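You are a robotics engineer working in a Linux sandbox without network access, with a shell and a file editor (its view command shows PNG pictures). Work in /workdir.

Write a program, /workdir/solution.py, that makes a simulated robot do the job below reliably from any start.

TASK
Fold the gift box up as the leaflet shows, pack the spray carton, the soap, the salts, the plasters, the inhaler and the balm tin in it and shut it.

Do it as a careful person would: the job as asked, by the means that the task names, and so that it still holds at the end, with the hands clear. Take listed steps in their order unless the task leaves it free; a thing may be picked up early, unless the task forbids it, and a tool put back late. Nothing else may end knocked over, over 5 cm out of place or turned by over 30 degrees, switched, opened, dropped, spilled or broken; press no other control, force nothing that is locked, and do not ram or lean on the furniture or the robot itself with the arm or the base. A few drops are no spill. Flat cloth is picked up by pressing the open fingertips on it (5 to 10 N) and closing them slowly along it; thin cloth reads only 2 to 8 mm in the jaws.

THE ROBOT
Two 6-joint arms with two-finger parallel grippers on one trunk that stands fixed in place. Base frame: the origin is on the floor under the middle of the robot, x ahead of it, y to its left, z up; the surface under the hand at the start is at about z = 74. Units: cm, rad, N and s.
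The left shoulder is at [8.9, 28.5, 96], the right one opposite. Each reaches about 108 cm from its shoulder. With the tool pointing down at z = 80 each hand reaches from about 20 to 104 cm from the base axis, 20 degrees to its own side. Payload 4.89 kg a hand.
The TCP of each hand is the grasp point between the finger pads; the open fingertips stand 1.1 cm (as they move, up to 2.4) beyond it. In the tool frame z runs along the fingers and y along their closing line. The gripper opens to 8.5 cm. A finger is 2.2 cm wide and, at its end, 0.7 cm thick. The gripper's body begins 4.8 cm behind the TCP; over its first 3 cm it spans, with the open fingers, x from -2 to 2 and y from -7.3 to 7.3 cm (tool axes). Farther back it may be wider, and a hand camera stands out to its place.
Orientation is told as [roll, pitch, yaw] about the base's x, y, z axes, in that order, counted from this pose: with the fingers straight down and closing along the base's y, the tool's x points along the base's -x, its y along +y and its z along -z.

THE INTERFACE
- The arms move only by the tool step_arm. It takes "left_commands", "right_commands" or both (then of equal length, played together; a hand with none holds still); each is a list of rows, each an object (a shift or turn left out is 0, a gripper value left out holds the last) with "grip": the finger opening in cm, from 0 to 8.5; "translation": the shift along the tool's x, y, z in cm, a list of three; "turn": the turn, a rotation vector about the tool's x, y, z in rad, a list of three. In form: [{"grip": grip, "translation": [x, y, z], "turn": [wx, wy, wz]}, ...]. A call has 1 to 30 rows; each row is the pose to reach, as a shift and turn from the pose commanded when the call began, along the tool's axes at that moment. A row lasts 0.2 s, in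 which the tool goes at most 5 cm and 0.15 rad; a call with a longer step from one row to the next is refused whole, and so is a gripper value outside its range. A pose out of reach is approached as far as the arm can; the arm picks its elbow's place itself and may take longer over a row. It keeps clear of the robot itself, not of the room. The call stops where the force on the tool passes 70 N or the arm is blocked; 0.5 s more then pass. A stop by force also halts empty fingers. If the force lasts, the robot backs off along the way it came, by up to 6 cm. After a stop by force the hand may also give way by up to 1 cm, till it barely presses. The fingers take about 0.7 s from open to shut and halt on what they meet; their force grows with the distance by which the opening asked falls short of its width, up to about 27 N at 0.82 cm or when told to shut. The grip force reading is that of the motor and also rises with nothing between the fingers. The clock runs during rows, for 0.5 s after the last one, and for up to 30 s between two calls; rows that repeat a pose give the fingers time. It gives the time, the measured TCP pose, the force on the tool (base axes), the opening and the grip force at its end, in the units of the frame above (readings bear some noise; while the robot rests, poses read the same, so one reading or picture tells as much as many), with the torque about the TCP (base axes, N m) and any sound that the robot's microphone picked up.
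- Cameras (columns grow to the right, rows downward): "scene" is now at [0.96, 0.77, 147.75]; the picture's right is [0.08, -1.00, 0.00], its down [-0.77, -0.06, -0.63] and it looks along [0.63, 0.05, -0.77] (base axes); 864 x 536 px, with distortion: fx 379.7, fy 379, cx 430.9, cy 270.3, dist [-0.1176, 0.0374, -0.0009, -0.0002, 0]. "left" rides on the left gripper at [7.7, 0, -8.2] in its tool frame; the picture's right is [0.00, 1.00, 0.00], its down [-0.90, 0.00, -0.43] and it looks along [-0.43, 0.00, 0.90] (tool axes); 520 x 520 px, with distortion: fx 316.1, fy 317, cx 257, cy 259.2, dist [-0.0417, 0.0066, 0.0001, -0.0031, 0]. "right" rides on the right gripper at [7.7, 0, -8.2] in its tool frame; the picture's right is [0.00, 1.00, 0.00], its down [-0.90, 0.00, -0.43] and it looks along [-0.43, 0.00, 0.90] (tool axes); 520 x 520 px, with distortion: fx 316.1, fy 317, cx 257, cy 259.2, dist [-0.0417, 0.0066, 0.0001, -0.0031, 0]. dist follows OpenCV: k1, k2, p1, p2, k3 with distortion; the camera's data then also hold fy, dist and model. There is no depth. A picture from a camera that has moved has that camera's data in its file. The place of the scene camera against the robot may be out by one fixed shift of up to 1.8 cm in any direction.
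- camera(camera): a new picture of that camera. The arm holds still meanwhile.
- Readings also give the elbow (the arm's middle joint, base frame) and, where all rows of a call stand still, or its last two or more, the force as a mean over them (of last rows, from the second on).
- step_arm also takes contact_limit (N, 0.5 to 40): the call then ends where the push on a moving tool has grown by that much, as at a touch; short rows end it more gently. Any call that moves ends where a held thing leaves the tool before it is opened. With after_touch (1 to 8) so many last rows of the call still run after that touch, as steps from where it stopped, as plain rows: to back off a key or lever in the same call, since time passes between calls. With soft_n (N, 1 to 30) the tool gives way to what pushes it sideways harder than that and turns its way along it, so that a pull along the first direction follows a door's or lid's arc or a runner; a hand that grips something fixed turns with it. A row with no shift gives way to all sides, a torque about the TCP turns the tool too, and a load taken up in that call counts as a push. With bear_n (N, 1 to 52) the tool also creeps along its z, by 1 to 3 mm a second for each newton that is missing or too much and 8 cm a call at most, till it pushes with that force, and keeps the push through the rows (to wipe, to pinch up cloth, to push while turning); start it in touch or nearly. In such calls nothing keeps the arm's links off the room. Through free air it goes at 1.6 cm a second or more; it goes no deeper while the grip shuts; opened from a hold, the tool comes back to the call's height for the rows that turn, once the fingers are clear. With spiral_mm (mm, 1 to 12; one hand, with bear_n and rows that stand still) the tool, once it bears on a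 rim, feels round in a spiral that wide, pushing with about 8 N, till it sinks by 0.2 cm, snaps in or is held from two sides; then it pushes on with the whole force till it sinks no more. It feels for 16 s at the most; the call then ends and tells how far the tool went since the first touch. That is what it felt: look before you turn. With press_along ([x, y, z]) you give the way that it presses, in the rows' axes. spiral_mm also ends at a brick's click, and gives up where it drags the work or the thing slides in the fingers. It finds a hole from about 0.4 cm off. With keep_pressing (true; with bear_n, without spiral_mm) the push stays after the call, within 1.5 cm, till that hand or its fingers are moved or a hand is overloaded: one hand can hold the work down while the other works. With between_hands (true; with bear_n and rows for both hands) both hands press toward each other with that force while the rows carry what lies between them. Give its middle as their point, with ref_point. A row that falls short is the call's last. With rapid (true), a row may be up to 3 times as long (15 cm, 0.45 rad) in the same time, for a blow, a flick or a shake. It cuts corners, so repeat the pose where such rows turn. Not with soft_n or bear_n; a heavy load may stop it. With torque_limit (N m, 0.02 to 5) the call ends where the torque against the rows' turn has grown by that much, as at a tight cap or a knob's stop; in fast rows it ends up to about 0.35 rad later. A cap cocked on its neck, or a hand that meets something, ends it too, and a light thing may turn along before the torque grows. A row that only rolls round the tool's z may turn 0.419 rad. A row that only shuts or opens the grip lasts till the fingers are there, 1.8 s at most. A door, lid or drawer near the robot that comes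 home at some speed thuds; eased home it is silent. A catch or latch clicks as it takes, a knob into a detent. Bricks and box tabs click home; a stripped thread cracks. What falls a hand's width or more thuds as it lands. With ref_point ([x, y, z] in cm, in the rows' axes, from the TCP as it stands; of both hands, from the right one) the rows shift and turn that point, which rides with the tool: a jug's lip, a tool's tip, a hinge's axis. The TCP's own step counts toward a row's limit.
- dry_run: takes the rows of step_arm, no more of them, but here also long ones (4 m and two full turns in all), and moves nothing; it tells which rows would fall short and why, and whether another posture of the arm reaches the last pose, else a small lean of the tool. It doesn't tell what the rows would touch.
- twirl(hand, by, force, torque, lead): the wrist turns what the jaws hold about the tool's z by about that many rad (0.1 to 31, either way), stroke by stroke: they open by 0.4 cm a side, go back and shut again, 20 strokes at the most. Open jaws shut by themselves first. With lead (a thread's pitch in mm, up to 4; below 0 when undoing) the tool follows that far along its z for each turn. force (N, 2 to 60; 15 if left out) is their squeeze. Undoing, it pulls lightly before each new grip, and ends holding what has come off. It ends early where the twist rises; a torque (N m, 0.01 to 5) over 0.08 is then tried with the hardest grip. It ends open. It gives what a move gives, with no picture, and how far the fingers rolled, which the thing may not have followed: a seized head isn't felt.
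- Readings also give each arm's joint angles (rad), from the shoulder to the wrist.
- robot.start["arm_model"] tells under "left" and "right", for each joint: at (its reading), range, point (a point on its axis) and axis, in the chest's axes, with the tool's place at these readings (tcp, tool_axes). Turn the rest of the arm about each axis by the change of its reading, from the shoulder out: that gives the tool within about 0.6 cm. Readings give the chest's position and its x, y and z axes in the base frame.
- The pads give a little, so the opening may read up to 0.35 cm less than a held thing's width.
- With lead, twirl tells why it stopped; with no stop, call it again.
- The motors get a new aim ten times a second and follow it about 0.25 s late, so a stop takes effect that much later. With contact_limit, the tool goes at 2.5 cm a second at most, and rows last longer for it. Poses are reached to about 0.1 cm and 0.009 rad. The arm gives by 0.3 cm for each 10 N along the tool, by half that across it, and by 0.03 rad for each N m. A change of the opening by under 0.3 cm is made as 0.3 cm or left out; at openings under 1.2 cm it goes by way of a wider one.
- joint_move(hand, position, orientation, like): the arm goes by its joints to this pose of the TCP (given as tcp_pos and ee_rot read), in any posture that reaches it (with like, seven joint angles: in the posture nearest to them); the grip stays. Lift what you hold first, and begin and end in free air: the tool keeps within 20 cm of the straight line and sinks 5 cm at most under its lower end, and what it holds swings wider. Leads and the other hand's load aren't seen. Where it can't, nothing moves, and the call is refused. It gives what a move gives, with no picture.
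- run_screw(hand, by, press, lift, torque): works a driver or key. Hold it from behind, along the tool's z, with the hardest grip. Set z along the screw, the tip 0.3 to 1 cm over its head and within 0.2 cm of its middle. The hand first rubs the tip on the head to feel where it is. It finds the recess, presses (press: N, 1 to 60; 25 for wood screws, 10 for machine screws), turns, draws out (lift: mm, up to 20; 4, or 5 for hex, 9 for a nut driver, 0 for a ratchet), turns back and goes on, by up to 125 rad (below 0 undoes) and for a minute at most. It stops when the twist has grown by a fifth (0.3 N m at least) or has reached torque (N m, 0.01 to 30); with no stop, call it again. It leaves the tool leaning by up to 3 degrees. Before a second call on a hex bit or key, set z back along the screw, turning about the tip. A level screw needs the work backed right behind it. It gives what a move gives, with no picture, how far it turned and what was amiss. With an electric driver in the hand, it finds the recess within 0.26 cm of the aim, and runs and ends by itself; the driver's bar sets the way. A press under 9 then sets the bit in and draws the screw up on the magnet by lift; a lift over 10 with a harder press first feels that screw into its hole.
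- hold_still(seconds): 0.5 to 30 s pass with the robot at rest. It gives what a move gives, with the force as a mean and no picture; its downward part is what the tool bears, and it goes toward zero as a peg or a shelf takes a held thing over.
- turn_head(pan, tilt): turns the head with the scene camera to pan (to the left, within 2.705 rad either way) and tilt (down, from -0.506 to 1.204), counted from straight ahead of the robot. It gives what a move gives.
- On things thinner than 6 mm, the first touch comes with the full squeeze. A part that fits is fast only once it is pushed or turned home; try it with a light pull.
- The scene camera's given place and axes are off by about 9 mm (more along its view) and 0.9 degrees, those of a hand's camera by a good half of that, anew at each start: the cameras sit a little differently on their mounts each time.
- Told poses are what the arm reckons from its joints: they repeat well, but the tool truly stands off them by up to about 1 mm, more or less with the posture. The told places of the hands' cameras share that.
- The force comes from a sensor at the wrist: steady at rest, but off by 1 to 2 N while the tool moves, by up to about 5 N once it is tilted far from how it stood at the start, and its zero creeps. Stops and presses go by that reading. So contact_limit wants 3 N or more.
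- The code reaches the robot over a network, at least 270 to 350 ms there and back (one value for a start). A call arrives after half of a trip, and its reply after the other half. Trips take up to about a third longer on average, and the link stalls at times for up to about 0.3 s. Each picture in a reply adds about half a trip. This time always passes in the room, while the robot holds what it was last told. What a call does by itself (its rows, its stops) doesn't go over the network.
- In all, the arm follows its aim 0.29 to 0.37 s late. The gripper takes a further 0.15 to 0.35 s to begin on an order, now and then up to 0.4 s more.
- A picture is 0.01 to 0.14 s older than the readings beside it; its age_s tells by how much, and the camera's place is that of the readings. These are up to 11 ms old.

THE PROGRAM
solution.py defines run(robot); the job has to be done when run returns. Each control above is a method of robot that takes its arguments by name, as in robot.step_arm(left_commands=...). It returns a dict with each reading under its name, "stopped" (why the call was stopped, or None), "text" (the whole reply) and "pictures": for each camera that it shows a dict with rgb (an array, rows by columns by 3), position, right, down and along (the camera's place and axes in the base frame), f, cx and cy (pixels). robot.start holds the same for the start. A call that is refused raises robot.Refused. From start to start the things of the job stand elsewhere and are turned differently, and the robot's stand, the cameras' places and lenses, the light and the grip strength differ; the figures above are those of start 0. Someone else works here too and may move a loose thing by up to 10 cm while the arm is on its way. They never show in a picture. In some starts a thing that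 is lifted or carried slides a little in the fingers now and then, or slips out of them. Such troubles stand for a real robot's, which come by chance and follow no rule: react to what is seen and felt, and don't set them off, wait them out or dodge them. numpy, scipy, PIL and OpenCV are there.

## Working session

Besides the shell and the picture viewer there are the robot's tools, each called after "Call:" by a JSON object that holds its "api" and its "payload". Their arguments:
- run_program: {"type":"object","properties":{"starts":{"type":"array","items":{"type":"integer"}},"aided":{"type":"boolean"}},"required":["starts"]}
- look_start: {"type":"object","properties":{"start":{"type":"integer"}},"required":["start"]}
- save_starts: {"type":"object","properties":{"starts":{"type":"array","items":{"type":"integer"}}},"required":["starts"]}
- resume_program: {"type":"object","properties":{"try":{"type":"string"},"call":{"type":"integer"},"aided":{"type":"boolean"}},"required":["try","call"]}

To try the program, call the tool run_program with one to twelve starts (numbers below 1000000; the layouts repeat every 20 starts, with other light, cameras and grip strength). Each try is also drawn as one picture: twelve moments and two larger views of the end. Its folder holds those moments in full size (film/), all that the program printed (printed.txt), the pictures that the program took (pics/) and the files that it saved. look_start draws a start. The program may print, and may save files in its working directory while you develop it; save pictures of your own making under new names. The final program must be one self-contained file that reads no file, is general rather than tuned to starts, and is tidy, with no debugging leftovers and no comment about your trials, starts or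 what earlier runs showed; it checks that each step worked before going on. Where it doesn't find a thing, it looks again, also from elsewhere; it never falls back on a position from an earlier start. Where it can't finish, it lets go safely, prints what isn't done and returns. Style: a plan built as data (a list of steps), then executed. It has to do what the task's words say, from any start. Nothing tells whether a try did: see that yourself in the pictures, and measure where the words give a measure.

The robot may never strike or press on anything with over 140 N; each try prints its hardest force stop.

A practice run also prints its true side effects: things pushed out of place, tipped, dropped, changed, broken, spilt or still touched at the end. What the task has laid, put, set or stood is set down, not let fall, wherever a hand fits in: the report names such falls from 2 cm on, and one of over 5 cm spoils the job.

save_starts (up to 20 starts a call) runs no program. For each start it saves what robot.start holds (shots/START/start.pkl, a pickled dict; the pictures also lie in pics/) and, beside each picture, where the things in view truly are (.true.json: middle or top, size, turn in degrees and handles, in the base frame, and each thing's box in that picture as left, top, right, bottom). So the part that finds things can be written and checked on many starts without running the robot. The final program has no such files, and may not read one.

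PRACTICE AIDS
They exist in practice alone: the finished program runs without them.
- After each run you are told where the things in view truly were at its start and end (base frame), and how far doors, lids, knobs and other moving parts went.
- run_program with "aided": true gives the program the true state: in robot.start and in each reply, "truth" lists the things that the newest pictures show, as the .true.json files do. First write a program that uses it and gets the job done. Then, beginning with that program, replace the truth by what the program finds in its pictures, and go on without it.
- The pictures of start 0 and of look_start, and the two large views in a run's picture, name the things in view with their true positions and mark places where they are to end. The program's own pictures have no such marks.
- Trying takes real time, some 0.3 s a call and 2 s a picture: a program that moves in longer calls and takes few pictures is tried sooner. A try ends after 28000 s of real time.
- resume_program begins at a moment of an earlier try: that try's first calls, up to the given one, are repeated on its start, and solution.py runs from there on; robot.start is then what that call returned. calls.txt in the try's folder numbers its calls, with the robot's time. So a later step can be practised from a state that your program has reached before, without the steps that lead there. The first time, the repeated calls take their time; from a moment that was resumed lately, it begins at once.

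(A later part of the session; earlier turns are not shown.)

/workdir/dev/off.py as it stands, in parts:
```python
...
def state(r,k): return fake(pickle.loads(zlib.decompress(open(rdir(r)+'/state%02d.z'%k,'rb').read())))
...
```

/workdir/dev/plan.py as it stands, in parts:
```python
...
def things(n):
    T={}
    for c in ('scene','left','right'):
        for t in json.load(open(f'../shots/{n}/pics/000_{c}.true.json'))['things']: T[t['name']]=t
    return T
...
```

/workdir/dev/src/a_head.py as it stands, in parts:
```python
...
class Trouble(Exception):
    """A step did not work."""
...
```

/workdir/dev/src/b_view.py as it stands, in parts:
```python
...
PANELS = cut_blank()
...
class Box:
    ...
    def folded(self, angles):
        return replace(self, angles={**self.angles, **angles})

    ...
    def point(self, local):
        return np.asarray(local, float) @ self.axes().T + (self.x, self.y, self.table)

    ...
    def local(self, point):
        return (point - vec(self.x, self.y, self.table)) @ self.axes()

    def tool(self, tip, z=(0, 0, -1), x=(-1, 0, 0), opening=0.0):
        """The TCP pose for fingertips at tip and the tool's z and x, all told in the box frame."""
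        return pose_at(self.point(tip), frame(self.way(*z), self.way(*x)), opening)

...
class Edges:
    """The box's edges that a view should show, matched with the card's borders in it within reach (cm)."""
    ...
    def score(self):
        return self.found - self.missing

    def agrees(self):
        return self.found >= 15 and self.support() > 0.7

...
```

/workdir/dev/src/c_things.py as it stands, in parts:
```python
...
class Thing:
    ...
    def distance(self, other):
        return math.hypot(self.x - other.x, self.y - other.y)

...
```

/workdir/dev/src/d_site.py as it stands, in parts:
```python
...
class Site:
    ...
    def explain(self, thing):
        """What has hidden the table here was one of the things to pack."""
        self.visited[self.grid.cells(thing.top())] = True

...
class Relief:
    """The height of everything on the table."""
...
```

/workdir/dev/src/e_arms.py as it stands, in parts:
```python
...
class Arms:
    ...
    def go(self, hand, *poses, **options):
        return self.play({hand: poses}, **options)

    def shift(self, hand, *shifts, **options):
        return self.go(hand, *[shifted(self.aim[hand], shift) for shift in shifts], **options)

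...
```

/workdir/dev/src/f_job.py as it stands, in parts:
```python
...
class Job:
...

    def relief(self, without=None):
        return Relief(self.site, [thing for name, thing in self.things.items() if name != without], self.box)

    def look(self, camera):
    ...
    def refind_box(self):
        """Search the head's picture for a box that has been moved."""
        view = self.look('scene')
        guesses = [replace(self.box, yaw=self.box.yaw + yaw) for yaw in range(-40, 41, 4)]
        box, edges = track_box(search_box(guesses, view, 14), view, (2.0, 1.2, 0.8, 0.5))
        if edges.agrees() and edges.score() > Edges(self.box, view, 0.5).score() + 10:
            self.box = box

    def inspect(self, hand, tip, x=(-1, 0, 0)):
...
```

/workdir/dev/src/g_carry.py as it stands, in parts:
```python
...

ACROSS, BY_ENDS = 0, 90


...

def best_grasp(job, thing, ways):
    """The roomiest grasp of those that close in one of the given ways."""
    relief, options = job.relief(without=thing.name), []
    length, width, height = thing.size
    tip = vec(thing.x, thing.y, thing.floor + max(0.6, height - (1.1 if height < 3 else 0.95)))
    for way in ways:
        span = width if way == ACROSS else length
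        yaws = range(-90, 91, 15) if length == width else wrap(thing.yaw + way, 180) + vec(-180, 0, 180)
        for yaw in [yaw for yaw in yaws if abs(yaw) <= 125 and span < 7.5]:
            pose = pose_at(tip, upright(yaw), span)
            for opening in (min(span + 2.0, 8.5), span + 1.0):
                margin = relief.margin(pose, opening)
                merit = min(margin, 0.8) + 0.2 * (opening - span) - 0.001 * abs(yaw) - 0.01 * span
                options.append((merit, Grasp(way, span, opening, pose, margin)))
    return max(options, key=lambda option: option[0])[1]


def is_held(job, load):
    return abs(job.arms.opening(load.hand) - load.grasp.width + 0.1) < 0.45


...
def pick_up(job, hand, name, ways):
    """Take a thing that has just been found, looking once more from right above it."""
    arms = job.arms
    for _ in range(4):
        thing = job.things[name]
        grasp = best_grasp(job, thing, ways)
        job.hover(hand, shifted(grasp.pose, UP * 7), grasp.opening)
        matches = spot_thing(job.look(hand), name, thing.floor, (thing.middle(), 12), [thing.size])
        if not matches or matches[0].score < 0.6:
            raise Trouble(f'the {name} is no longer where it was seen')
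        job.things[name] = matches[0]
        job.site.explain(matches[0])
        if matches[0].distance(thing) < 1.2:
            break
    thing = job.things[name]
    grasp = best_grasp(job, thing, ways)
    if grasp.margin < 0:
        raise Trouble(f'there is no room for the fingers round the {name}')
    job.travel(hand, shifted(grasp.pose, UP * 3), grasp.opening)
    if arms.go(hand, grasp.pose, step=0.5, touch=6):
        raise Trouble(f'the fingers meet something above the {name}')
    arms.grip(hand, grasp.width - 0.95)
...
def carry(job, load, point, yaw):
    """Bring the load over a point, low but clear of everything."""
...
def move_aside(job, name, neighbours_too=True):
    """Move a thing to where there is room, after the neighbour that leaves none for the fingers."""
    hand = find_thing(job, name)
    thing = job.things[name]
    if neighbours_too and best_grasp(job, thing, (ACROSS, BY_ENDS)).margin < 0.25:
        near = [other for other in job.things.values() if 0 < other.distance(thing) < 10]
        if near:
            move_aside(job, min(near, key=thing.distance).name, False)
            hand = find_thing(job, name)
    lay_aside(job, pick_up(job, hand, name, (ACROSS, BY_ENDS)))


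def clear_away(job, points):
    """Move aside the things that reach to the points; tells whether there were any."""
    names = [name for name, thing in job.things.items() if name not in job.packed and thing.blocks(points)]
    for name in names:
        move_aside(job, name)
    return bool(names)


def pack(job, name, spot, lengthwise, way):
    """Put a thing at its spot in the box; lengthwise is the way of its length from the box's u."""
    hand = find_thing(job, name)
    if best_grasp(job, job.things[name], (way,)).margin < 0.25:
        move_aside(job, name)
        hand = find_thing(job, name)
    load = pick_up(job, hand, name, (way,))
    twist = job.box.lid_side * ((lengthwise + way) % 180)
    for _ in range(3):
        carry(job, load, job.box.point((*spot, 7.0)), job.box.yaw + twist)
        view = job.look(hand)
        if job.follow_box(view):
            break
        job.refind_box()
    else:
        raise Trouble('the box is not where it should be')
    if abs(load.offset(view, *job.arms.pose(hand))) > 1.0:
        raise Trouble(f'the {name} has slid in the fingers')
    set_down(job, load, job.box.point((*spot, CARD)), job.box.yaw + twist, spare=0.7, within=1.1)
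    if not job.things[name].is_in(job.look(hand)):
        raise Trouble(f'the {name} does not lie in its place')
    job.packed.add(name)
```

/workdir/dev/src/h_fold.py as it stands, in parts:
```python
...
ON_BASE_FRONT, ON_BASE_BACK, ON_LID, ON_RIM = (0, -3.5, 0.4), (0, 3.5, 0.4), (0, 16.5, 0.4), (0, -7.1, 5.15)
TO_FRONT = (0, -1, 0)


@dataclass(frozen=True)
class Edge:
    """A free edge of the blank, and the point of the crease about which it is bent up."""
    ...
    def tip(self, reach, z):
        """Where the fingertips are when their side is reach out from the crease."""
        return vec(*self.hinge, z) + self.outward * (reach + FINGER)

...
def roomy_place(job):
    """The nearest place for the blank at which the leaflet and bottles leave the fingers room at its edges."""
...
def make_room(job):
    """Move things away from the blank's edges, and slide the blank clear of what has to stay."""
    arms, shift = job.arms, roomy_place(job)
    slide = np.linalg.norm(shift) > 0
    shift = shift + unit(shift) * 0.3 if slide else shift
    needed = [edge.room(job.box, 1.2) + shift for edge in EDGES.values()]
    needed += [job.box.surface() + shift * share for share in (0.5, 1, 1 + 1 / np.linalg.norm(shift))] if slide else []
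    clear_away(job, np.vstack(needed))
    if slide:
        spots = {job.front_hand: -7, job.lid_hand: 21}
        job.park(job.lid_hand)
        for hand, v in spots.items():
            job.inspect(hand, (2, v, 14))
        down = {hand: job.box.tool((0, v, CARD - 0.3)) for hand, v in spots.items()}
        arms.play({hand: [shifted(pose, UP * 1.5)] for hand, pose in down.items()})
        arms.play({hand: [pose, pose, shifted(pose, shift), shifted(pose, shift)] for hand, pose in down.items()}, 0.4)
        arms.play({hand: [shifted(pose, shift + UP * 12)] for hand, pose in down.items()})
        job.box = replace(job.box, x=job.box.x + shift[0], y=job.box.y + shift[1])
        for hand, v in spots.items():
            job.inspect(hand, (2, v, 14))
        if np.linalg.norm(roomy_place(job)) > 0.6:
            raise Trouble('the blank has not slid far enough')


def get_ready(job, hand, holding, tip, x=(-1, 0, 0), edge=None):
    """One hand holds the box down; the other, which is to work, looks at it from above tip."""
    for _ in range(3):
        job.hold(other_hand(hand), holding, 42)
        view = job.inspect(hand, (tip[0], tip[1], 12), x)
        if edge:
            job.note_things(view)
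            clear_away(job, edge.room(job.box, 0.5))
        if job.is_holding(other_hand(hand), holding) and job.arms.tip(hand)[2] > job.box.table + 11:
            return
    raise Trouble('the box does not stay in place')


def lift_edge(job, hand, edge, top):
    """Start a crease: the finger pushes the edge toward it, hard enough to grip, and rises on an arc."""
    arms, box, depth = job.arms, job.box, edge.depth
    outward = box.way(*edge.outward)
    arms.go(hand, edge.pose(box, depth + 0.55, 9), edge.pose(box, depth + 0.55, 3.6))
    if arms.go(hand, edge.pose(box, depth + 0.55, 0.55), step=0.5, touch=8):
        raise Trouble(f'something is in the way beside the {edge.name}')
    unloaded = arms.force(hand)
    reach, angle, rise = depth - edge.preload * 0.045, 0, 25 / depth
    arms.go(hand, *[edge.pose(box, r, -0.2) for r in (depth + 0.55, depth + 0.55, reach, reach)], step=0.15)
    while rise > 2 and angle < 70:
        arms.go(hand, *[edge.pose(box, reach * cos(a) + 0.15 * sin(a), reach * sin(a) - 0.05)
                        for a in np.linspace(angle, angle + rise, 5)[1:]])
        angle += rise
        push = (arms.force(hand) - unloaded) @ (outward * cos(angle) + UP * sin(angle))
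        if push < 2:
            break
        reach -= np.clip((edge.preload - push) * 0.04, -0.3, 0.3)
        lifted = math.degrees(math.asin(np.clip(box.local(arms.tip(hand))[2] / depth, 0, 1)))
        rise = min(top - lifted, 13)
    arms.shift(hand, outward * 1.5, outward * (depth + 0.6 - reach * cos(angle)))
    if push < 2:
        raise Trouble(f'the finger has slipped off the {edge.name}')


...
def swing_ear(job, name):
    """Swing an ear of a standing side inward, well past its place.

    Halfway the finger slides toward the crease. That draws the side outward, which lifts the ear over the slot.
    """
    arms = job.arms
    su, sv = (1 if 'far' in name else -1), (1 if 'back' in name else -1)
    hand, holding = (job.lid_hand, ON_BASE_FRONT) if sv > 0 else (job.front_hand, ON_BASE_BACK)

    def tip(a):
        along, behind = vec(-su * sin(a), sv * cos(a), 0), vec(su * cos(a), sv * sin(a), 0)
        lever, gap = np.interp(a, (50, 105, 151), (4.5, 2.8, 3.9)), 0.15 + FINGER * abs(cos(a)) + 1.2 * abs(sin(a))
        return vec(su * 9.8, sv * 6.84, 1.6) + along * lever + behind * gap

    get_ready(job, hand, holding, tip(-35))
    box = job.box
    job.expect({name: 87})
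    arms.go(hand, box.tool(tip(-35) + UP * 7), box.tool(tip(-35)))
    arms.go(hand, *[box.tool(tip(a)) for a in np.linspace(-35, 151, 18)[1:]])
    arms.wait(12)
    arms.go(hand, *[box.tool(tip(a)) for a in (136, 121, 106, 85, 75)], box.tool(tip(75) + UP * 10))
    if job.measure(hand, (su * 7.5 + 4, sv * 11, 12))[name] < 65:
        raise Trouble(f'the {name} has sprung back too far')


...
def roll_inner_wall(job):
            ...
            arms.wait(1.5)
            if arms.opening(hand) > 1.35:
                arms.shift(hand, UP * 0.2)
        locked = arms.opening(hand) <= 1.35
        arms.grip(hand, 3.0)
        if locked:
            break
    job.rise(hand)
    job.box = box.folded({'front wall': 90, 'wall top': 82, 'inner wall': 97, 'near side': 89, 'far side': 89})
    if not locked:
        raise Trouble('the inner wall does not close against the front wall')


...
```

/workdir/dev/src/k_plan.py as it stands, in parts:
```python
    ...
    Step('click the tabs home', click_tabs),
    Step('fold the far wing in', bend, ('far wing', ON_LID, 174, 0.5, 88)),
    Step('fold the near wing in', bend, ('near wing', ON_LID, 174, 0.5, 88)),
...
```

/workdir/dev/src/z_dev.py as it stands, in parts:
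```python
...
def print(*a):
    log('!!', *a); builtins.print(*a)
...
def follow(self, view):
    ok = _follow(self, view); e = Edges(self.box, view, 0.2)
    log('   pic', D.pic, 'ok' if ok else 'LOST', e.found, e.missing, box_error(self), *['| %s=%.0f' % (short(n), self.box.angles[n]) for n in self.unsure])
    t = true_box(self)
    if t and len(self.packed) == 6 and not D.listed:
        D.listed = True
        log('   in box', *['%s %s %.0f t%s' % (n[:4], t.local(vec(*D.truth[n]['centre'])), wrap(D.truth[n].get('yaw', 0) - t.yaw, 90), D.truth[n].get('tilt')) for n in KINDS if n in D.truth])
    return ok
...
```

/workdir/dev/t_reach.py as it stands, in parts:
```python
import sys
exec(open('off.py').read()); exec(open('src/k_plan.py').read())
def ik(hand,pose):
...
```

View /tmp/a.png

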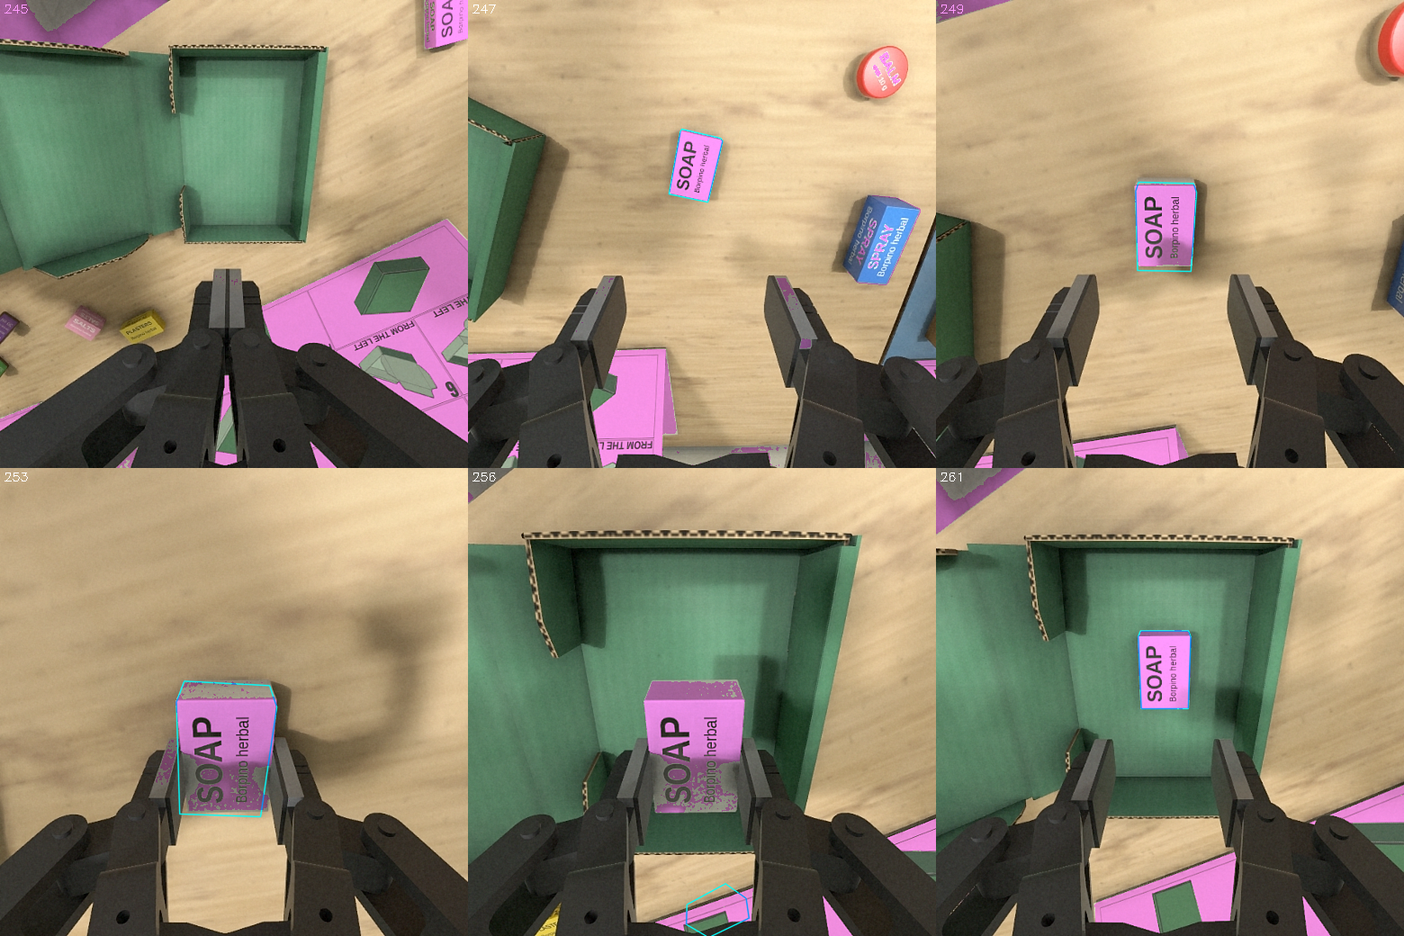

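```bash
cd /workdir/dev; cp -r src src_bak6; python3 - <<'EOF'
def sub(p,a,b,n=1):
    s=open('src/'+p).read(); assert s.count(a)>=1,(p,a); assert n==0 or s.count(a)==n,(p,a,s.count(a)); open('src/'+p,'w').write(s.replace(a,b))
sub('h_fold.py','''    job.box = box.folded({'front wall': 90, 'wall top': 82, 'inner wall': 97, 'near side': 89, 'far side': 89})
''','''    job.box = box.folded({name: OPEN_BOX[name] for name in PANELS if name in ROLLED})
''')
sub('h_fold.py','''TO_FRONT = (0, -1, 0)
''','''TO_FRONT = (0, -1, 0)
ROLLED = {'front wall': 90, 'wall top': 82, 'inner wall': 97, 'near side': 89, 'far side': 89,
          'near front ear': 90, 'far front ear': 90}
OPEN_BOX = {**ROLLED, 'near back ear': 88, 'far back ear': 88, 'near wing': 93, 'far wing': 93, 'flap': 52, 'back wall': 38}
''')
sub('h_fold.py','box.folded({name: OPEN_BOX[name] for name in PANELS if name in ROLLED})','box.folded(ROLLED)')
sub('h_fold.py','''    """Move things away from the blank's edges, and slide the blank clear of what has to stay."""''','''    """Move things away from the blank's edges and from under the lid; slide the blank clear of what has to stay."""''')
sub('h_fold.py','''    clear_away(job, np.vstack(needed))
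    if slide:
''','''    clear_away(job, np.vstack(needed))
    opened = replace(job.box, x=job.box.x + shift[0], y=job.box.y + shift[1], angles=OPEN_BOX)
    for name in list(job.things):
        if room_round(job, name, box=opened) < min(0.8, room_round(job, name)):
            move_aside(job, name)
    if slide:
''')
sub('h_fold.py','''        job.box = replace(job.box, x=job.box.x + shift[0], y=job.box.y + shift[1])
        for hand''','''        job.box = replace(opened, angles={})
        for hand''')
sub('h_fold.py','''    reach, angle, rise = depth - edge.preload * 0.045, 0, 25 / depth
''','''    reach, angle, rise, lifted = depth - edge.preload * 0.045, 0, 25 / depth, 0
''')
sub('h_fold.py','''        lifted = math.degrees(math.asin(np.clip(box.local(arms.tip(hand))[2] / depth, 0, 1)))
        rise = min(top - lifted, 13)
''','''        before, lifted = lifted, math.degrees(math.asin(np.clip(box.local(arms.tip(hand))[2] / depth, 0, 1)))
        rise = 0 if 25 < lifted < before + 1.5 else min(top - lifted, 13)
''')
sub('h_fold.py','''    arms.go(hand, *[box.tool(tip(a)) for a in np.linspace(-35, 151, 18)[1:]])
''','''    if arms.go(hand, *[box.tool(tip(a)) for a in np.linspace(-35, 151, 18)[1:]], touch=12):
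        raise Trouble(f'the {name} catches on something')
''')
sub('k_plan.py','174, 0.5, 88','174, 4, 88',2)
sub('f_job.py','''    def relief(self, without=None):
        return Relief(self.site, [thing for name, thing in self.things.items() if name != without], self.box)
''','''    def relief(self, without=None, box=None):
        return Relief(self.site, [thing for name, thing in self.things.items() if name != without], box or self.box)
''')
sub('f_job.py','''        """Search the head's picture for a box that has been moved."""''','''        """Search the head's picture for a box that has been moved farther than a hand's view can follow."""''')
sub('f_job.py','''        if edges.agrees() and edges.score() > Edges(self.box, view, 0.5).score() + 10:
            self.box = box
''','''        moved = math.hypot(box.x - self.box.x, box.y - self.box.y) > 2 or abs(box.yaw - self.box.yaw) > 4
        if moved and edges.agrees() and edges.score() > Edges(self.box, view, 0.5).score() + 10:
            self.box = box
''')
sub('g_carry.py','''ACROSS, BY_ENDS = 0, 90
''','''ACROSS, BY_ENDS = EITHER_WAY = 0, 90
''')
sub('g_carry.py','''def best_grasp(job, thing, ways):
    """The roomiest grasp of those that close in one of the given ways."""
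    relief, options = job.relief(without=thing.name), []
''','''def best_grasp(job, thing, ways, box=None):
    """The roomiest grasp of those that close in one of the given ways."""
    relief, options = job.relief(thing.name, box), []
''')
sub('g_carry.py','''def is_held(job''','''def room_round(job, name, ways=EITHER_WAY, box=None):
    return best_grasp(job, job.things[name], ways, box).margin


def is_held(job''')
sub('g_carry.py','''        job.things[name] = matches[0]
        job.site.explain(matches[0])
        if matches[0].distance(thing) < 1.2:
''','''        if matches[0].score > thing.score - 0.1 or matches[0].distance(thing) > 0.8:
            job.things[name] = matches[0]
        job.site.explain(matches[0])
        if matches[0].distance(thing) < 1.2:
''')
sub('g_carry.py','''    if neighbours_too and best_grasp(job, thing, (ACROSS, BY_ENDS)).margin < 0.25:
        near = [other for other in job.things.values() if 0 < other.distance(thing) < 10]
''','''    if neighbours_too and room_round(job, name) < 0.25:
        near = [other for other in job.things.values() if other.name not in job.packed and 0 < other.distance(thing) < 10]
''')
sub('g_carry.py','pick_up(job, hand, name, (ACROSS, BY_ENDS))','pick_up(job, hand, name, EITHER_WAY)')
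sub('g_carry.py','if best_grasp(job, job.things[name], (way,)).margin < 0.25:','if room_round(job, name, (way,)) < 0.25:')
sub('g_carry.py','''    for _ in range(3):
        carry(job, load, job.box.point((*spot, 7.0)), job.box.yaw + twist)
''','''    for height in (7, 10, 13):
        carry(job, load, job.box.point((*spot, height)), job.box.yaw + twist)
''')
EOF
cat > t_a.py <<'EOF'
from off import *
for r in '044_start1 044_start2 044_start3 044_start5 044_start6 044_start8 042_start0 042_start4'.split():
    j=state(r,2); t=time.time(); sh=roomy_place(j); o=replace(j.box,x=j.box.x+sh[0],y=j.box.y+sh[1],angles=OPEN_BOX)
    print(r,[(n[:4],room_round(j,n),room_round(j,n,box=o)) for n in j.things if room_round(j,n,box=o)<1.2],'%.1f'%(time.time()-t))
EOF
python3 t_a.py; ./mk dev
```

```text
044_start1 [('soap', 0.5, 0.5), ('salt', 1.2, 0.8)] 0.3
044_start2 [('salt', 1.2, 0.25)] 0.2
044_start3 [('balm', 0.8, 0.8)] 0.4
044_start5 [] 0.2
044_start6 [('salt', 0.8, 0.8)] 0.2
044_start8 [] 0.2
042_start0 [('salt', -1.0, -1.0), ('inha', -1.0, -1.0)] 0.3
042_start4 [('soap', -1.0, -1.0)] 0.2
```

Call:
{"api": "run_program", "payload": {"starts": [9,10,11,12,13,14], "aided": true}}

```text
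start 9: the program ran to its end; ended at 1041 s after 428 calls; force stops 0; side effects: none; picture: runs/047_start9/film.png
truly, at the start (base frame, cm): gift box middle [57.7, -1.6, 74.1], turned 171.0 degrees; spray carton middle [40.5, 9.9, 75.6], turned -101.0 degrees; gift box inside top [57.7, -1.7, 74.3], turned 171.0 degrees; soap middle [49.4, 23.4, 75.0], turned -1.0 degrees; salts middle [44.1, -37.8, 75.1], turned 98.0 degrees; plasters middle [52.6, -41.3, 74.8], turned -168.0 degrees; inhaler middle [68.9, -32.2, 75.1], turned -63.0 degrees; balm tin middle [62.9, 21.4, 74.9], turned 178.0 degrees; gift box left lid wing middle [65.5, -22.0, 74.1], turned to 0.0 degrees (shut 90.0, open 0.0); gift box inner wall middle [60.1, 13.2, 74.1], turned to -0.0 degrees (shut 90.0, open 0.0); gift box wall top middle [59.7, 10.6, 74.1], turned to -0.0 degrees (shut 90.0, open 0.0); gift box lid flap middle [53.2, -28.4, 74.1], turned to 0.0 degrees (shut 90.0, open 0.0); gift box left front ear middle [71.2, 6.1, 74.1], turned to -0.0 degrees (shut 90.0, open 0.0); box leaflet middle [83.4, 2.1, 87.3], turned -90.0 degrees; gift box front wall middle [59.3, 7.9, 74.1], turned to -0.0 degrees (shut 90.0, open 0.0); gift box left back ear middle [68.0, -12.9, 74.1], turned to 0.0 degrees (shut 90.0, open 0.0)
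truly, at the end (base frame, cm): gift box middle [56.4, -2.1, 74.1], turned 171.0 degrees; gift box inside top [56.4, -2.2, 74.3], turned 171.0 degrees; purple sample bottle middle [56.6, -54.0, 77.5], turned -78.0 degrees; yellow sample bottle middle [45.6, -55.0, 77.5], turned -105.0 degrees; red sample bottle middle [50.6, -62.0, 77.5], turned -87.0 degrees; gift box wall top middle [57.4, 4.7, 79.0], turned to 81.4 degrees (shut 90.0, open 0.0); gift box right front ear middle [50.8, 5.7, 76.6], turned to 89.6 degrees (shut 90.0, open 0.0); gift box back wall middle [55.3, -9.3, 76.6], turned to 87.6 degrees (shut 90.0, open 0.0); gift box front wall middle [57.5, 5.0, 76.6], turned to 89.5 degrees (shut 90.0, open 0.0); wooden tray middle [55.0, 56.8, 75.5], turned -90.0 degrees; gift box inner wall middle [57.4, 4.3, 76.7], turned to 97.9 degrees (shut 90.0, open 0.0); gift box right back ear middle [48.5, -7.8, 76.6], turned to 89.7 degrees (shut 90.0, open 0.0); gift box lid flap middle [57.3, 3.9, 76.3], turned to 84.2 degrees (shut 90.0, open 0.0); green sample bottle middle [62.6, -63.0, 77.5], turned -96.0 degrees; gift box lid middle [56.3, -2.8, 78.6], turned to 95.2 degrees (shut 90.0, open 0.0); gift box right side middle [46.9, -0.6, 76.6], turned to 89.7 degrees (shut 90.0, open 0.0)
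truly, parts that move: gift box left lid wing turns from 90 (shut) to 0 (open) degrees: 0 at the start, 0 to 172 on the way, 99.9 at the end; gift box inner wall turns from 90 (shut) to 0 (open) degrees: -0 at the start, -0 to 109.8 on the way, 97.9 at the end; gift box wall top turns from 90 (shut) to 0 (open) degrees: -0 at the start, -0 to 98.2 on the way, 81.4 at the end; gift box lid flap turns from 90 (shut) to 0 (open) degrees: 0 at the start, 0 to 99.3 on the way, 84.2 at the end; gift box left front ear turns from 90 (shut) to 0 (open) degrees: -0 at the start, -26.9 to 147 on the way, 89.6 at the end; gift box front wall turns from 90 (shut) to 0 (open) degrees: -0 at the start, -0.1 to 90.6 on the way, 89.5 at the end; gift box left back ear turns from 90 (shut) to 0 (open) degrees: 0 at the start, -26.9 to 146.2 on the way, 86.7 at the end; gift box lid turns from 90 (shut) to 0 (open) degrees: -0 at the start, -0.2 to 95.2 on the way, 95.2 at the end
fold the near side up: the finger has slipped off the near side
fold the far side up: the finger has slipped off the far side

start 10: the program ran to its end; ended at 925 s after 388 calls; force stops 0; side effects: none; picture: runs/047_start10/film.png
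truly, at the start (base frame, cm): gift box middle [65.1, -3.0, 74.1], turned 160.0 degrees; spray carton middle [54.5, 18.3, 75.6], turned 144.0 degrees; gift box inside top [65.1, -3.2, 74.3], turned 160.0 degrees; soap middle [81.3, 21.4, 75.0], turned -155.0 degrees; salts middle [76.1, -47.1, 75.1], turned -135.0 degrees; plasters middle [58.2, -36.8, 74.8], turned 178.0 degrees; inhaler middle [68.8, -44.5, 75.1], turned 74.0 degrees; balm tin middle [70.0, 30.0, 74.9], turned -25.0 degrees; gift box lid flap middle [55.6, -28.5, 74.1], turned to 0.0 degrees (shut 90.0, open 0.0); gift box lid middle [58.6, -20.5, 74.1], turned to 0.0 degrees (shut 90.0, open 0.0); gift box left lid wing middle [68.8, -24.6, 74.1], turned to 0.0 degrees (shut 90.0, open 0.0); gift box right lid wing middle [48.2, -16.9, 74.1], turned to 0.0 degrees (shut 90.0, open 0.0); gift box right front ear middle [57.2, 10.3, 74.1], turned to -0.0 degrees (shut 90.0, open 0.0); gift box back wall middle [61.8, -12.0, 74.1], turned to -0.0 degrees (shut 90.0, open 0.0); gift box left back ear middle [73.1, -16.2, 74.1], turned to 0.0 degrees (shut 90.0, open 0.0); gift box right side middle [53.8, 1.2, 74.1], turned to 0.0 degrees (shut 90.0, open 0.0)
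truly, at the end (base frame, cm): gift box middle [64.0, -3.3, 74.1], turned 160.0 degrees; gift box inside top [63.9, -3.5, 74.3], turned 160.0 degrees; yellow sample bottle middle [55.6, -60.0, 77.5], turned -105.0 degrees; purple sample bottle middle [66.6, -59.0, 77.5], turned -78.0 degrees; wooden tray middle [65.0, 51.8, 75.5], turned -90.0 degrees; gift box right front ear middle [60.0, 5.4, 76.6], turned to 89.6 degrees (shut 90.0, open 0.0); gift box wall top middle [66.3, 3.1, 79.0], turned to 82.9 degrees (shut 90.0, open 0.0); gift box back wall middle [61.5, -10.1, 76.6], turned to 87.6 degrees (shut 90.0, open 0.0); gift box front wall middle [66.4, 3.5, 76.6], turned to 89.5 degrees (shut 90.0, open 0.0); gift box inner wall middle [66.2, 2.8, 76.7], turned to 97.6 degrees (shut 90.0, open 0.0); gift box lid flap middle [66.0, 2.4, 76.4], turned to 83.3 degrees (shut 90.0, open 0.0); red sample bottle middle [60.6, -67.0, 77.5], turned -87.0 degrees; gift box right side middle [54.9, 0.0, 76.6], turned to 89.6 degrees (shut 90.0, open 0.0); gift box right lid wing middle [55.4, -0.7, 76.9], turned to 98.5 degrees (shut 90.0, open 0.0); box leaflet middle [90.7, -21.9, 87.3], turned -91.0 degrees; gift box lid middle [63.7, -4.0, 78.7], turned to 94.8 degrees (shut 90.0, open 0.0)
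truly, parts that move: gift box lid flap turns from 90 (shut) to 0 (open) degrees: 0 at the start, 0 to 99 on the way, 83.3 at the end; gift box lid turns from 90 (shut) to 0 (open) degrees: 0 at the start, -0.2 to 94.8 on the way, 94.8 at the end; gift box left lid wing turns from 90 (shut) to 0 (open) degrees: 0 at the start, 0 to 170.9 on the way, 99.3 at the end; gift box right lid wing turns from 90 (shut) to 0 (open) degrees: 0 at the start, 0 to 169.4 on the way, 98.5 at the end; gift box right front ear turns from 90 (shut) to 0 (open) degrees: -0 at the start, -22.3 to 143.2 on the way, 89.6 at the end; gift box back wall turns from 90 (shut) to 0 (open) degrees: -0 at the start, -0.2 to 87.6 on the way, 87.6 at the end; gift box left back ear turns from 90 (shut) to 0 (open) degrees: 0 at the start, -16.1 to 147.7 on the way, 89.6 at the end; gift box right side turns from 90 (shut) to 0 (open) degrees: 0 at the start, 0 to 144.1 on the way, 89.6 at the end

start 11: the program ran to its end; ended at 632 s after 245 calls; force stops 7, the hardest at 70 N; side effects: none; picture: runs/047_start11/film.png
truly, at the start (base frame, cm): gift box middle [51.2, -14.5, 74.1], turned 151.0 degrees; spray carton middle [59.4, 13.1, 75.6], turned 10.0 degrees; gift box inside top [51.1, -14.6, 74.3], turned 151.0 degrees; soap middle [46.2, 24.3, 75.0], turned 158.0 degrees; salts middle [57.1, -49.2, 75.1], turned 83.0 degrees; plasters middle [48.2, -53.5, 74.8], turned -82.0 degrees; inhaler middle [66.1, -35.7, 75.1], turned 77.0 degrees; balm tin middle [37.6, 5.6, 74.9], turned -97.0 degrees; box leaflet middle [79.5, -0.5, 87.3], turned -90.0 degrees; gift box left lid wing middle [51.6, -36.4, 74.1], turned to 0.0 degrees (shut 90.0, open 0.0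); gift box lid flap middle [38.0, -38.2, 74.1], turned to 0.0 degrees (shut 90.0, open 0.0); gift box inner wall middle [58.5, -1.4, 74.1], turned to -0.0 degrees (shut 90.0, open 0.0); purple sample bottle middle [51.6, -64.0, 77.5], turned -78.0 degrees; gift box wall top middle [57.2, -3.7, 74.1], turned to -0.0 degrees (shut 90.0, open 0.0); yellow sample bottle middle [40.6, -65.0, 77.5], turned -105.0 degrees; gift box lid middle [42.1, -30.7, 74.1], turned to -0.0 degrees (shut 90.0, open 0.0)
truly, at the end (base frame, cm): gift box middle [52.6, -14.9, 74.2], turned 151.0 degrees; spray carton middle [59.4, 13.1, 75.6], turned 10.0 degrees; gift box inside top [52.5, -15.1, 74.3], turned 151.0 degrees; salts middle [57.1, -49.2, 75.1], turned 83.0 degrees; plasters middle [48.2, -53.5, 74.8], turned -82.0 degrees; inhaler middle [66.1, -35.7, 75.1], turned 77.0 degrees; balm tin middle [37.6, 5.6, 74.9], turned -97.0 degrees; gift box lid middle [43.7, -31.3, 74.1], turned to 0.0 degrees (shut 90.0, open 0.0); gift box back wall middle [48.0, -23.3, 74.2], turned to -0.0 degrees (shut 90.0, open 0.0); gift box left lid wing middle [51.4, -35.8, 75.9], turned to 99.6 degrees (shut 90.0, open 0.0); gift box right back ear middle [43.1, -17.7, 76.6], turned to 86.7 degrees (shut 90.0, open 0.0); gift box left back ear middle [55.4, -24.4, 76.6], turned to 86.4 degrees (shut 90.0, open 0.0); gift box right lid wing middle [33.9, -26.3, 74.2], turned to 0.5 degrees (shut 90.0, open 0.0); gift box lid flap middle [39.6, -38.8, 74.2], turned to 0.2 degrees (shut 90.0, open 0.0); gift box right side middle [44.1, -10.3, 76.6], turned to 88.8 degrees (shut 90.0, open 0.0); gift box left side middle [61.1, -19.6, 76.6], turned to 88.8 degrees (shut 90.0, open 0.0)
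truly, parts that move: gift box left lid wing turns from 90 (shut) to 0 (open) degrees: 0 at the start, 0 to 170.7 on the way, 99.6 at the end; gift box lid flap turns from 90 (shut) to 0 (open) degrees: 0 at the start, 0 to 0.2 on the way, 0.2 at the end; gift box inner wall turns from 90 (shut) to 0 (open) degrees: -0 at the start, -0 to 109.5 on the way, 97.7 at the end; gift box wall top turns from 90 (shut) to 0 (open) degrees: -0 at the start, -0 to 97.6 on the way, 81.4 at the end; gift box lid turns from 90 (shut) to 0 (open) degrees: -0 at the start, -0.2 to 0.2 on the way, 0 at the end; gift box front wall turns from 90 (shut) to 0 (open) degrees: -0 at the start, -0.1 to 90.8 on the way, 89.5 at the end; gift box right lid wing turns from 90 (shut) to 0 (open) degrees: 0 at the start, 0 to 0.5 on the way, 0.5 at the end; gift box back wall turns from 90 (shut) to 0 (open) degrees: -0 at the start, -0.2 to 0.3 on the way, -0 at the end
fold the near wing in: stopped in row 11 (right hand): the force on the tool passed its limit at 70 N (the readings are from after the stop); the commanded pose is now the measured one
fold the near wing in: stopped in row 7 (right hand): the force on the tool passed its limit at 70 N (the readings are from after the stop); the commanded pose is now the measured one
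fold the near wing in: stopped in row 11 (right hand): the force on the tool passed its limit at 70 N (the readings are from after the stop); the commanded pose is now the measured one
stopped in row 1 (right hand): the force on the tool passed its limit at 70 N (the readings are from after the stop); the commanded pose is now the measured one
fold the near wing in: stopped in row 10 (right hand): the force on the tool passed its limit at 70 N (the readings are from after the stop); the commanded pose is now the measured one
fold the near wing in: stopped in row 10 (right hand): the force on the tool passed its limit at 70 N (the readings are from after the stop); the commanded pose is now the measured one
stopped in row 2 (right hand): the force on the tool passed its limit at 70 N (the readings are from after the stop); the commanded pose is now the measured one
Not done: fold the near wing in; fold the flap in; raise the back wall and the lid; pack the soap; pack the balm tin; pack the inhaler; pack the plasters; pack the salts; pack the spray carton; shut the lid

start 12: the program ran to its end; ended at 941 s after 381 calls; force stops 0; side effects: none; picture: runs/047_start12/film.png
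truly, at the start (base frame, cm): gift box middle [56.9, 8.3, 74.1], turned -173.0 degrees; spray carton middle [46.9, 38.0, 75.6], turned 54.0 degrees; gift box inside top [57.0, 8.1, 74.3], turned -173.0 degrees; soap middle [76.5, 34.7, 75.0], turned 174.0 degrees; salts middle [42.3, -12.4, 75.1], turned 100.0 degrees; plasters middle [57.3, -29.3, 74.8], turned 3.0 degrees; inhaler middle [69.9, -29.7, 75.1], turned -111.0 degrees; balm tin middle [58.9, 34.0, 74.9], turned 100.0 degrees; gift box inner wall middle [55.2, 23.2, 74.1], turned to -0.0 degrees (shut 90.0, open 0.0); gift box wall top middle [55.5, 20.5, 74.1], turned to -0.0 degrees (shut 90.0, open 0.0); gift box front wall middle [55.8, 17.8, 74.1], turned to -0.0 degrees (shut 90.0, open 0.0); gift box right front ear middle [43.8, 16.5, 74.1], turned to -0.0 degrees (shut 90.0, open 0.0); gift box lid flap middle [60.2, -18.7, 74.1], turned to 0.0 degrees (shut 90.0, open 0.0); gift box lid middle [59.1, -10.2, 74.1], turned to -0.0 degrees (shut 90.0, open 0.0); gift box left front ear middle [67.7, 19.4, 74.1], turned to -0.0 degrees (shut 90.0, open 0.0); gift box right side middle [45.0, 6.9, 74.1], turned to 0.0 degrees (shut 90.0, open 0.0)
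truly, at the end (base frame, cm): gift box middle [57.6, 8.6, 74.1], turned -172.0 degrees; gift box inside top [57.6, 8.4, 74.3], turned -172.0 degrees; wooden tray middle [60.0, 61.8, 75.5], turned -90.0 degrees; yellow sample bottle middle [50.6, -50.0, 77.5], turned -105.0 degrees; purple sample bottle middle [61.6, -49.0, 77.5], turned -78.0 degrees; gift box wall top middle [56.6, 15.3, 79.0], turned to 81.5 degrees (shut 90.0, open 0.0); gift box front wall middle [56.6, 15.7, 76.6], turned to 89.5 degrees (shut 90.0, open 0.0); gift box back wall middle [58.6, 1.4, 76.6], turned to 88.8 degrees (shut 90.0, open 0.0); gift box inner wall middle [56.7, 15.0, 76.7], turned to 97.7 degrees (shut 90.0, open 0.0); gift box lid flap middle [56.7, 14.6, 76.3], turned to 85.7 degrees (shut 90.0, open 0.0); red sample bottle middle [55.6, -57.0, 77.5], turned -87.0 degrees; gift box right lid wing middle [48.8, 6.9, 76.8], turned to 97.8 degrees (shut 90.0, open 0.0); gift box lid middle [57.7, 8.0, 78.6], turned to 94.0 degrees (shut 90.0, open 0.0); gift box right side middle [48.0, 7.2, 76.6], turned to 89.6 degrees (shut 90.0, open 0.0); gift box left side middle [67.2, 9.9, 76.6], turned to 89.6 degrees (shut 90.0, open 0.0); gift box left lid wing middle [66.5, 9.4, 76.8], turned to 99.3 degrees (shut 90.0, open 0.0)
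truly, parts that move: gift box inner wall turns from 90 (shut) to 0 (open) degrees: -0 at the start, -0 to 109.5 on the way, 97.7 at the end; gift box wall top turns from 90 (shut) to 0 (open) degrees: -0 at the start, -0 to 97.7 on the way, 81.5 at the end; gift box front wall turns from 90 (shut) to 0 (open) degrees: -0 at the start, -0.1 to 90.8 on the way, 89.5 at the end; gift box right front ear turns from 90 (shut) to 0 (open) degrees: -0 at the start, -21.4 to 142.9 on the way, 89.6 at the end; gift box lid flap turns from 90 (shut) to 0 (open) degrees: 0 at the start, 0 to 101.5 on the way, 85.7 at the end; gift box lid turns from 90 (shut) to 0 (open) degrees: -0 at the start, -0.2 to 94 on the way, 94 at the end; gift box left front ear turns from 90 (shut) to 0 (open) degrees: -0 at the start, -20.9 to 143.7 on the way, 89.6 at the end; gift box right side turns from 90 (shut) to 0 (open) degrees: 0 at the start, 0 to 143.7 on the way, 89.6 at the end

start 13: the program ran to its end; ended at 1185 s after 484 calls; force stops 0; side effects: none; picture: runs/047_start13/film.png
truly, at the start (base frame, cm): gift box middle [59.9, -2.7, 74.1], turned 15.0 degrees; spray carton middle [73.8, 37.6, 75.6], turned 119.0 degrees; gift box inside top [59.9, -2.6, 74.3], turned 15.0 degrees; soap middle [85.3, 33.6, 75.0], turned 48.0 degrees; salts middle [61.2, -31.4, 75.1], turned -95.0 degrees; plasters middle [81.9, -28.3, 74.8], turned 45.0 degrees; inhaler middle [49.6, -31.0, 75.1], turned -116.0 degrees; balm tin middle [61.2, 32.1, 74.9], turned -145.0 degrees; gift box inner wall middle [63.9, -17.2, 74.1], turned to 0.0 degrees (shut 90.0, open 0.0); gift box wall top middle [63.2, -14.6, 74.1], turned to -0.0 degrees (shut 90.0, open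 0.0); gift box left front ear middle [50.9, -15.3, 74.1], turned to -0.0 degrees (shut 90.0, open 0.0); gift box front wall middle [62.5, -12.0, 74.1], turned to -0.0 degrees (shut 90.0, open 0.0); gift box right lid wing middle [65.5, 18.4, 74.1], turned to 0.0 degrees (shut 90.0, open 0.0); gift box lid flap middle [52.7, 23.5, 74.1], turned to 0.0 degrees (shut 90.0, open 0.0); gift box lid middle [55.0, 15.2, 74.1], turned to 0.0 degrees (shut 90.0, open 0.0); gift box right back ear middle [69.0, 9.6, 74.1], turned to 0.0 degrees (shut 90.0, open 0.0)
truly, at the end (base frame, cm): gift box middle [61.4, -2.8, 74.1], turned 15.0 degrees; spray carton middle [58.4, 0.3, 75.9], turned -165.0 degrees; gift box inside top [61.3, -2.6, 74.3], turned 15.0 degrees; soap middle [60.4, -3.5, 75.3], turned 15.0 degrees; salts middle [64.8, 1.4, 75.4], turned -75.0 degrees; plasters middle [66.6, -3.0, 75.1], turned 15.0 degrees; inhaler middle [60.2, -7.3, 75.4], turned 15.0 degrees; balm tin middle [55.5, -4.8, 75.2], turned -130.0 degrees; purple sample bottle middle [61.6, -49.0, 77.5], turned -78.0 degrees; yellow sample bottle middle [50.6, -50.0, 77.5], turned -105.0 degrees; red sample bottle middle [55.6, -57.0, 77.5], turned -87.0 degrees; green sample bottle middle [67.6, -58.0, 77.5], turned -96.0 degrees; gift box left front ear middle [56.6, -11.1, 76.6], turned to 89.6 degrees (shut 90.0, open 0.0); gift box wall top middle [63.1, -9.4, 79.0], turned to 81.1 degrees (shut 90.0, open 0.0); gift box back wall middle [59.5, 4.3, 76.6], turned to 87.6 degrees (shut 90.0, open 0.0); blue sample bottle middle [49.6, -64.0, 77.5], turned -69.0 degrees
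truly, parts that move: gift box inner wall turns from 90 (shut) to 0 (open) degrees: 0 at the start, 0 to 110.5 on the way, 98.1 at the end; gift box wall top turns from 90 (shut) to 0 (open) degrees: -0 at the start, -0 to 98.1 on the way, 81.1 at the end; gift box left front ear turns from 90 (shut) to 0 (open) degrees: -0 at the start, -20.9 to 145.1 on the way, 89.6 at the end; gift box front wall turns from 90 (shut) to 0 (open) degrees: -0 at the start, -0.1 to 90.7 on the way, 89.5 at the end; gift box right lid wing turns from 90 (shut) to 0 (open) degrees: 0 at the start, 0 to 170.7 on the way, 99 at the end; gift box lid flap turns from 90 (shut) to 0 (open) degrees: 0 at the start, 0 to 99.9 on the way, 84.3 at the end; gift box lid turns from 90 (shut) to 0 (open) degrees: 0 at the start, -0.2 to 95.2 on the way, 95.2 at the end; gift box right back ear turns from 90 (shut) to 0 (open) degrees: 0 at the start, -24.5 to 145.1 on the way, 86.5 at the end
fold the near side up: the finger has slipped off the near side
fold the far side up: the finger has slipped off the far side
fold the far side up: the finger has slipped off the far side
fold the far side up: the finger has slipped off the far side
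fold the far side up: the finger has slipped off the far side
fold the flap in: the finger has slipped off the flap
pack the plasters: it has slipped out of the fingers
the plasters is not in the fingers

start 14: the program ran to its end; ended at 730 s after 292 calls; force stops 6, the hardest at 70 N; side effects: none; picture: runs/047_start14/film.png
truly, at the start (base frame, cm): gift box middle [47.4, -7.6, 74.1], turned -169.0 degrees; spray carton middle [42.0, 22.5, 75.6], turned -38.0 degrees; gift box inside top [47.4, -7.7, 74.3], turned -169.0 degrees; soap middle [62.7, 23.9, 75.0], turned -180.0 degrees; salts middle [62.2, -43.6, 75.1], turned -131.0 degrees; plasters middle [69.7, -37.3, 74.8], turned -59.0 degrees; inhaler middle [37.2, -39.6, 75.1], turned -100.0 degrees; balm tin middle [39.5, 30.9, 74.9], turned 22.0 degrees; gift box left front ear middle [57.2, 4.4, 74.1], turned to -0.0 degrees (shut 90.0, open 0.0); gift box inner wall middle [44.4, 7.1, 74.1], turned to -0.0 degrees (shut 90.0, open 0.0); gift box wall top middle [44.9, 4.5, 74.1], turned to -0.0 degrees (shut 90.0, open 0.0); gift box front wall middle [45.5, 1.8, 74.1], turned to -0.0 degrees (shut 90.0, open 0.0); gift box lid middle [51.1, -25.8, 74.1], turned to -0.0 degrees (shut 90.0, open 0.0); gift box left side middle [59.2, -5.2, 74.1], turned to 0.0 degrees (shut 90.0, open 0.0); gift box lid flap middle [52.8, -34.3, 74.1], turned to 0.0 degrees (shut 90.0, open 0.0); gift box left lid wing middle [61.9, -23.9, 74.1], turned to 0.0 degrees (shut 90.0, open 0.0)
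truly, at the end (base frame, cm): gift box middle [47.5, -8.0, 74.2], turned -168.0 degrees; spray carton middle [42.0, 22.5, 75.6], turned -38.0 degrees; gift box inside top [47.5, -8.2, 74.3], turned -168.0 degrees; soap middle [62.7, 23.9, 75.0], turned -180.0 degrees; salts middle [62.2, -43.6, 75.1], turned -131.0 degrees; plasters middle [69.7, -37.3, 74.8], turned -59.0 degrees; inhaler middle [37.2, -39.6, 75.1], turned -100.0 degrees; balm tin middle [39.5, 30.9, 74.9], turned 22.0 degrees; gift box lid middle [51.4, -26.2, 74.1], turned to 0.0 degrees (shut 90.0, open 0.0); gift box right lid wing middle [40.7, -28.8, 74.2], turned to 0.4 degrees (shut 90.0, open 0.0); gift box back wall middle [49.5, -17.4, 74.2], turned to -0.0 degrees (shut 90.0, open 0.0); gift box left lid wing middle [60.2, -24.6, 75.9], turned to 98.7 degrees (shut 90.0, open 0.0); gift box left back ear middle [55.8, -13.4, 76.6], turned to 86.5 degrees (shut 90.0, open 0.0); gift box right back ear middle [42.1, -16.4, 76.6], turned to 85.8 degrees (shut 90.0, open 0.0); gift box lid flap middle [53.2, -34.6, 74.2], turned to 0.2 degrees (shut 90.0, open 0.0); gift box left side middle [57.0, -6.0, 76.6], turned to 88.8 degrees (shut 90.0, open 0.0)
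truly, parts that move: gift box left front ear turns from 90 (shut) to 0 (open) degrees: -0 at the start, -23.1 to 145.7 on the way, 89.6 at the end; gift box inner wall turns from 90 (shut) to 0 (open) degrees: -0 at the start, -0 to 110.8 on the way, 97.8 at the end; gift box wall top turns from 90 (shut) to 0 (open) degrees: -0 at the start, -0 to 97.4 on the way, 81.3 at the end; gift box front wall turns from 90 (shut) to 0 (open) degrees: -0 at the start, -0.1 to 90.6 on the way, 89.5 at the end; gift box lid turns from 90 (shut) to 0 (open) degrees: -0 at the start, -0.2 to 0.2 on the way, 0 at the end; gift box left side turns from 90 (shut) to 0 (open) degrees: 0 at the start, 0 to 144.4 on the way, 88.8 at the end; gift box lid flap turns from 90 (shut) to 0 (open) degrees: 0 at the start, 0 to 0.2 on the way, 0.2 at the end; gift box left lid wing turns from 90 (shut) to 0 (open) degrees: 0 at the start, 0 to 168.9 on the way, 98.7 at the end
fold the near side up: stopped in row 12 (right hand): the force on the tool passed its limit at 70 N (the readings are from after the stop); the commanded pose is now the measured one
fold the far side up: the finger has slipped off the far side
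fold the near wing in: stopped in row 10 (right hand): the force on the tool passed its limit at 70 N (the readings are from after the stop); the commanded pose is now the measured one
fold the near wing in: stopped in row 11 (right hand): the force on the tool passed its limit at 70 N (the readings are from after the stop); the commanded pose is now the measured one
fold the near wing in: stopped in row 13 (right hand): the force on the tool passed its limit at 70 N (the readings are from after the stop); the commanded pose is now the measured one
fold the near wing in: stopped in row 9 (right hand): the force on the tool passed its limit at 70 N (the readings are from after the stop); the commanded pose is now the measured one
fold the near wing in: stopped in row 8 (right hand): the force on the tool passed its limit at 70 N (the readings are from after the stop); the commanded pose is now the measured one
Not done: fold the near wing in; fold the flap in; raise the back wall and the lid; pack the soap; pack the balm tin; pack the inhaler; pack the plasters; pack the salts; pack the spray carton; shut the lid
```

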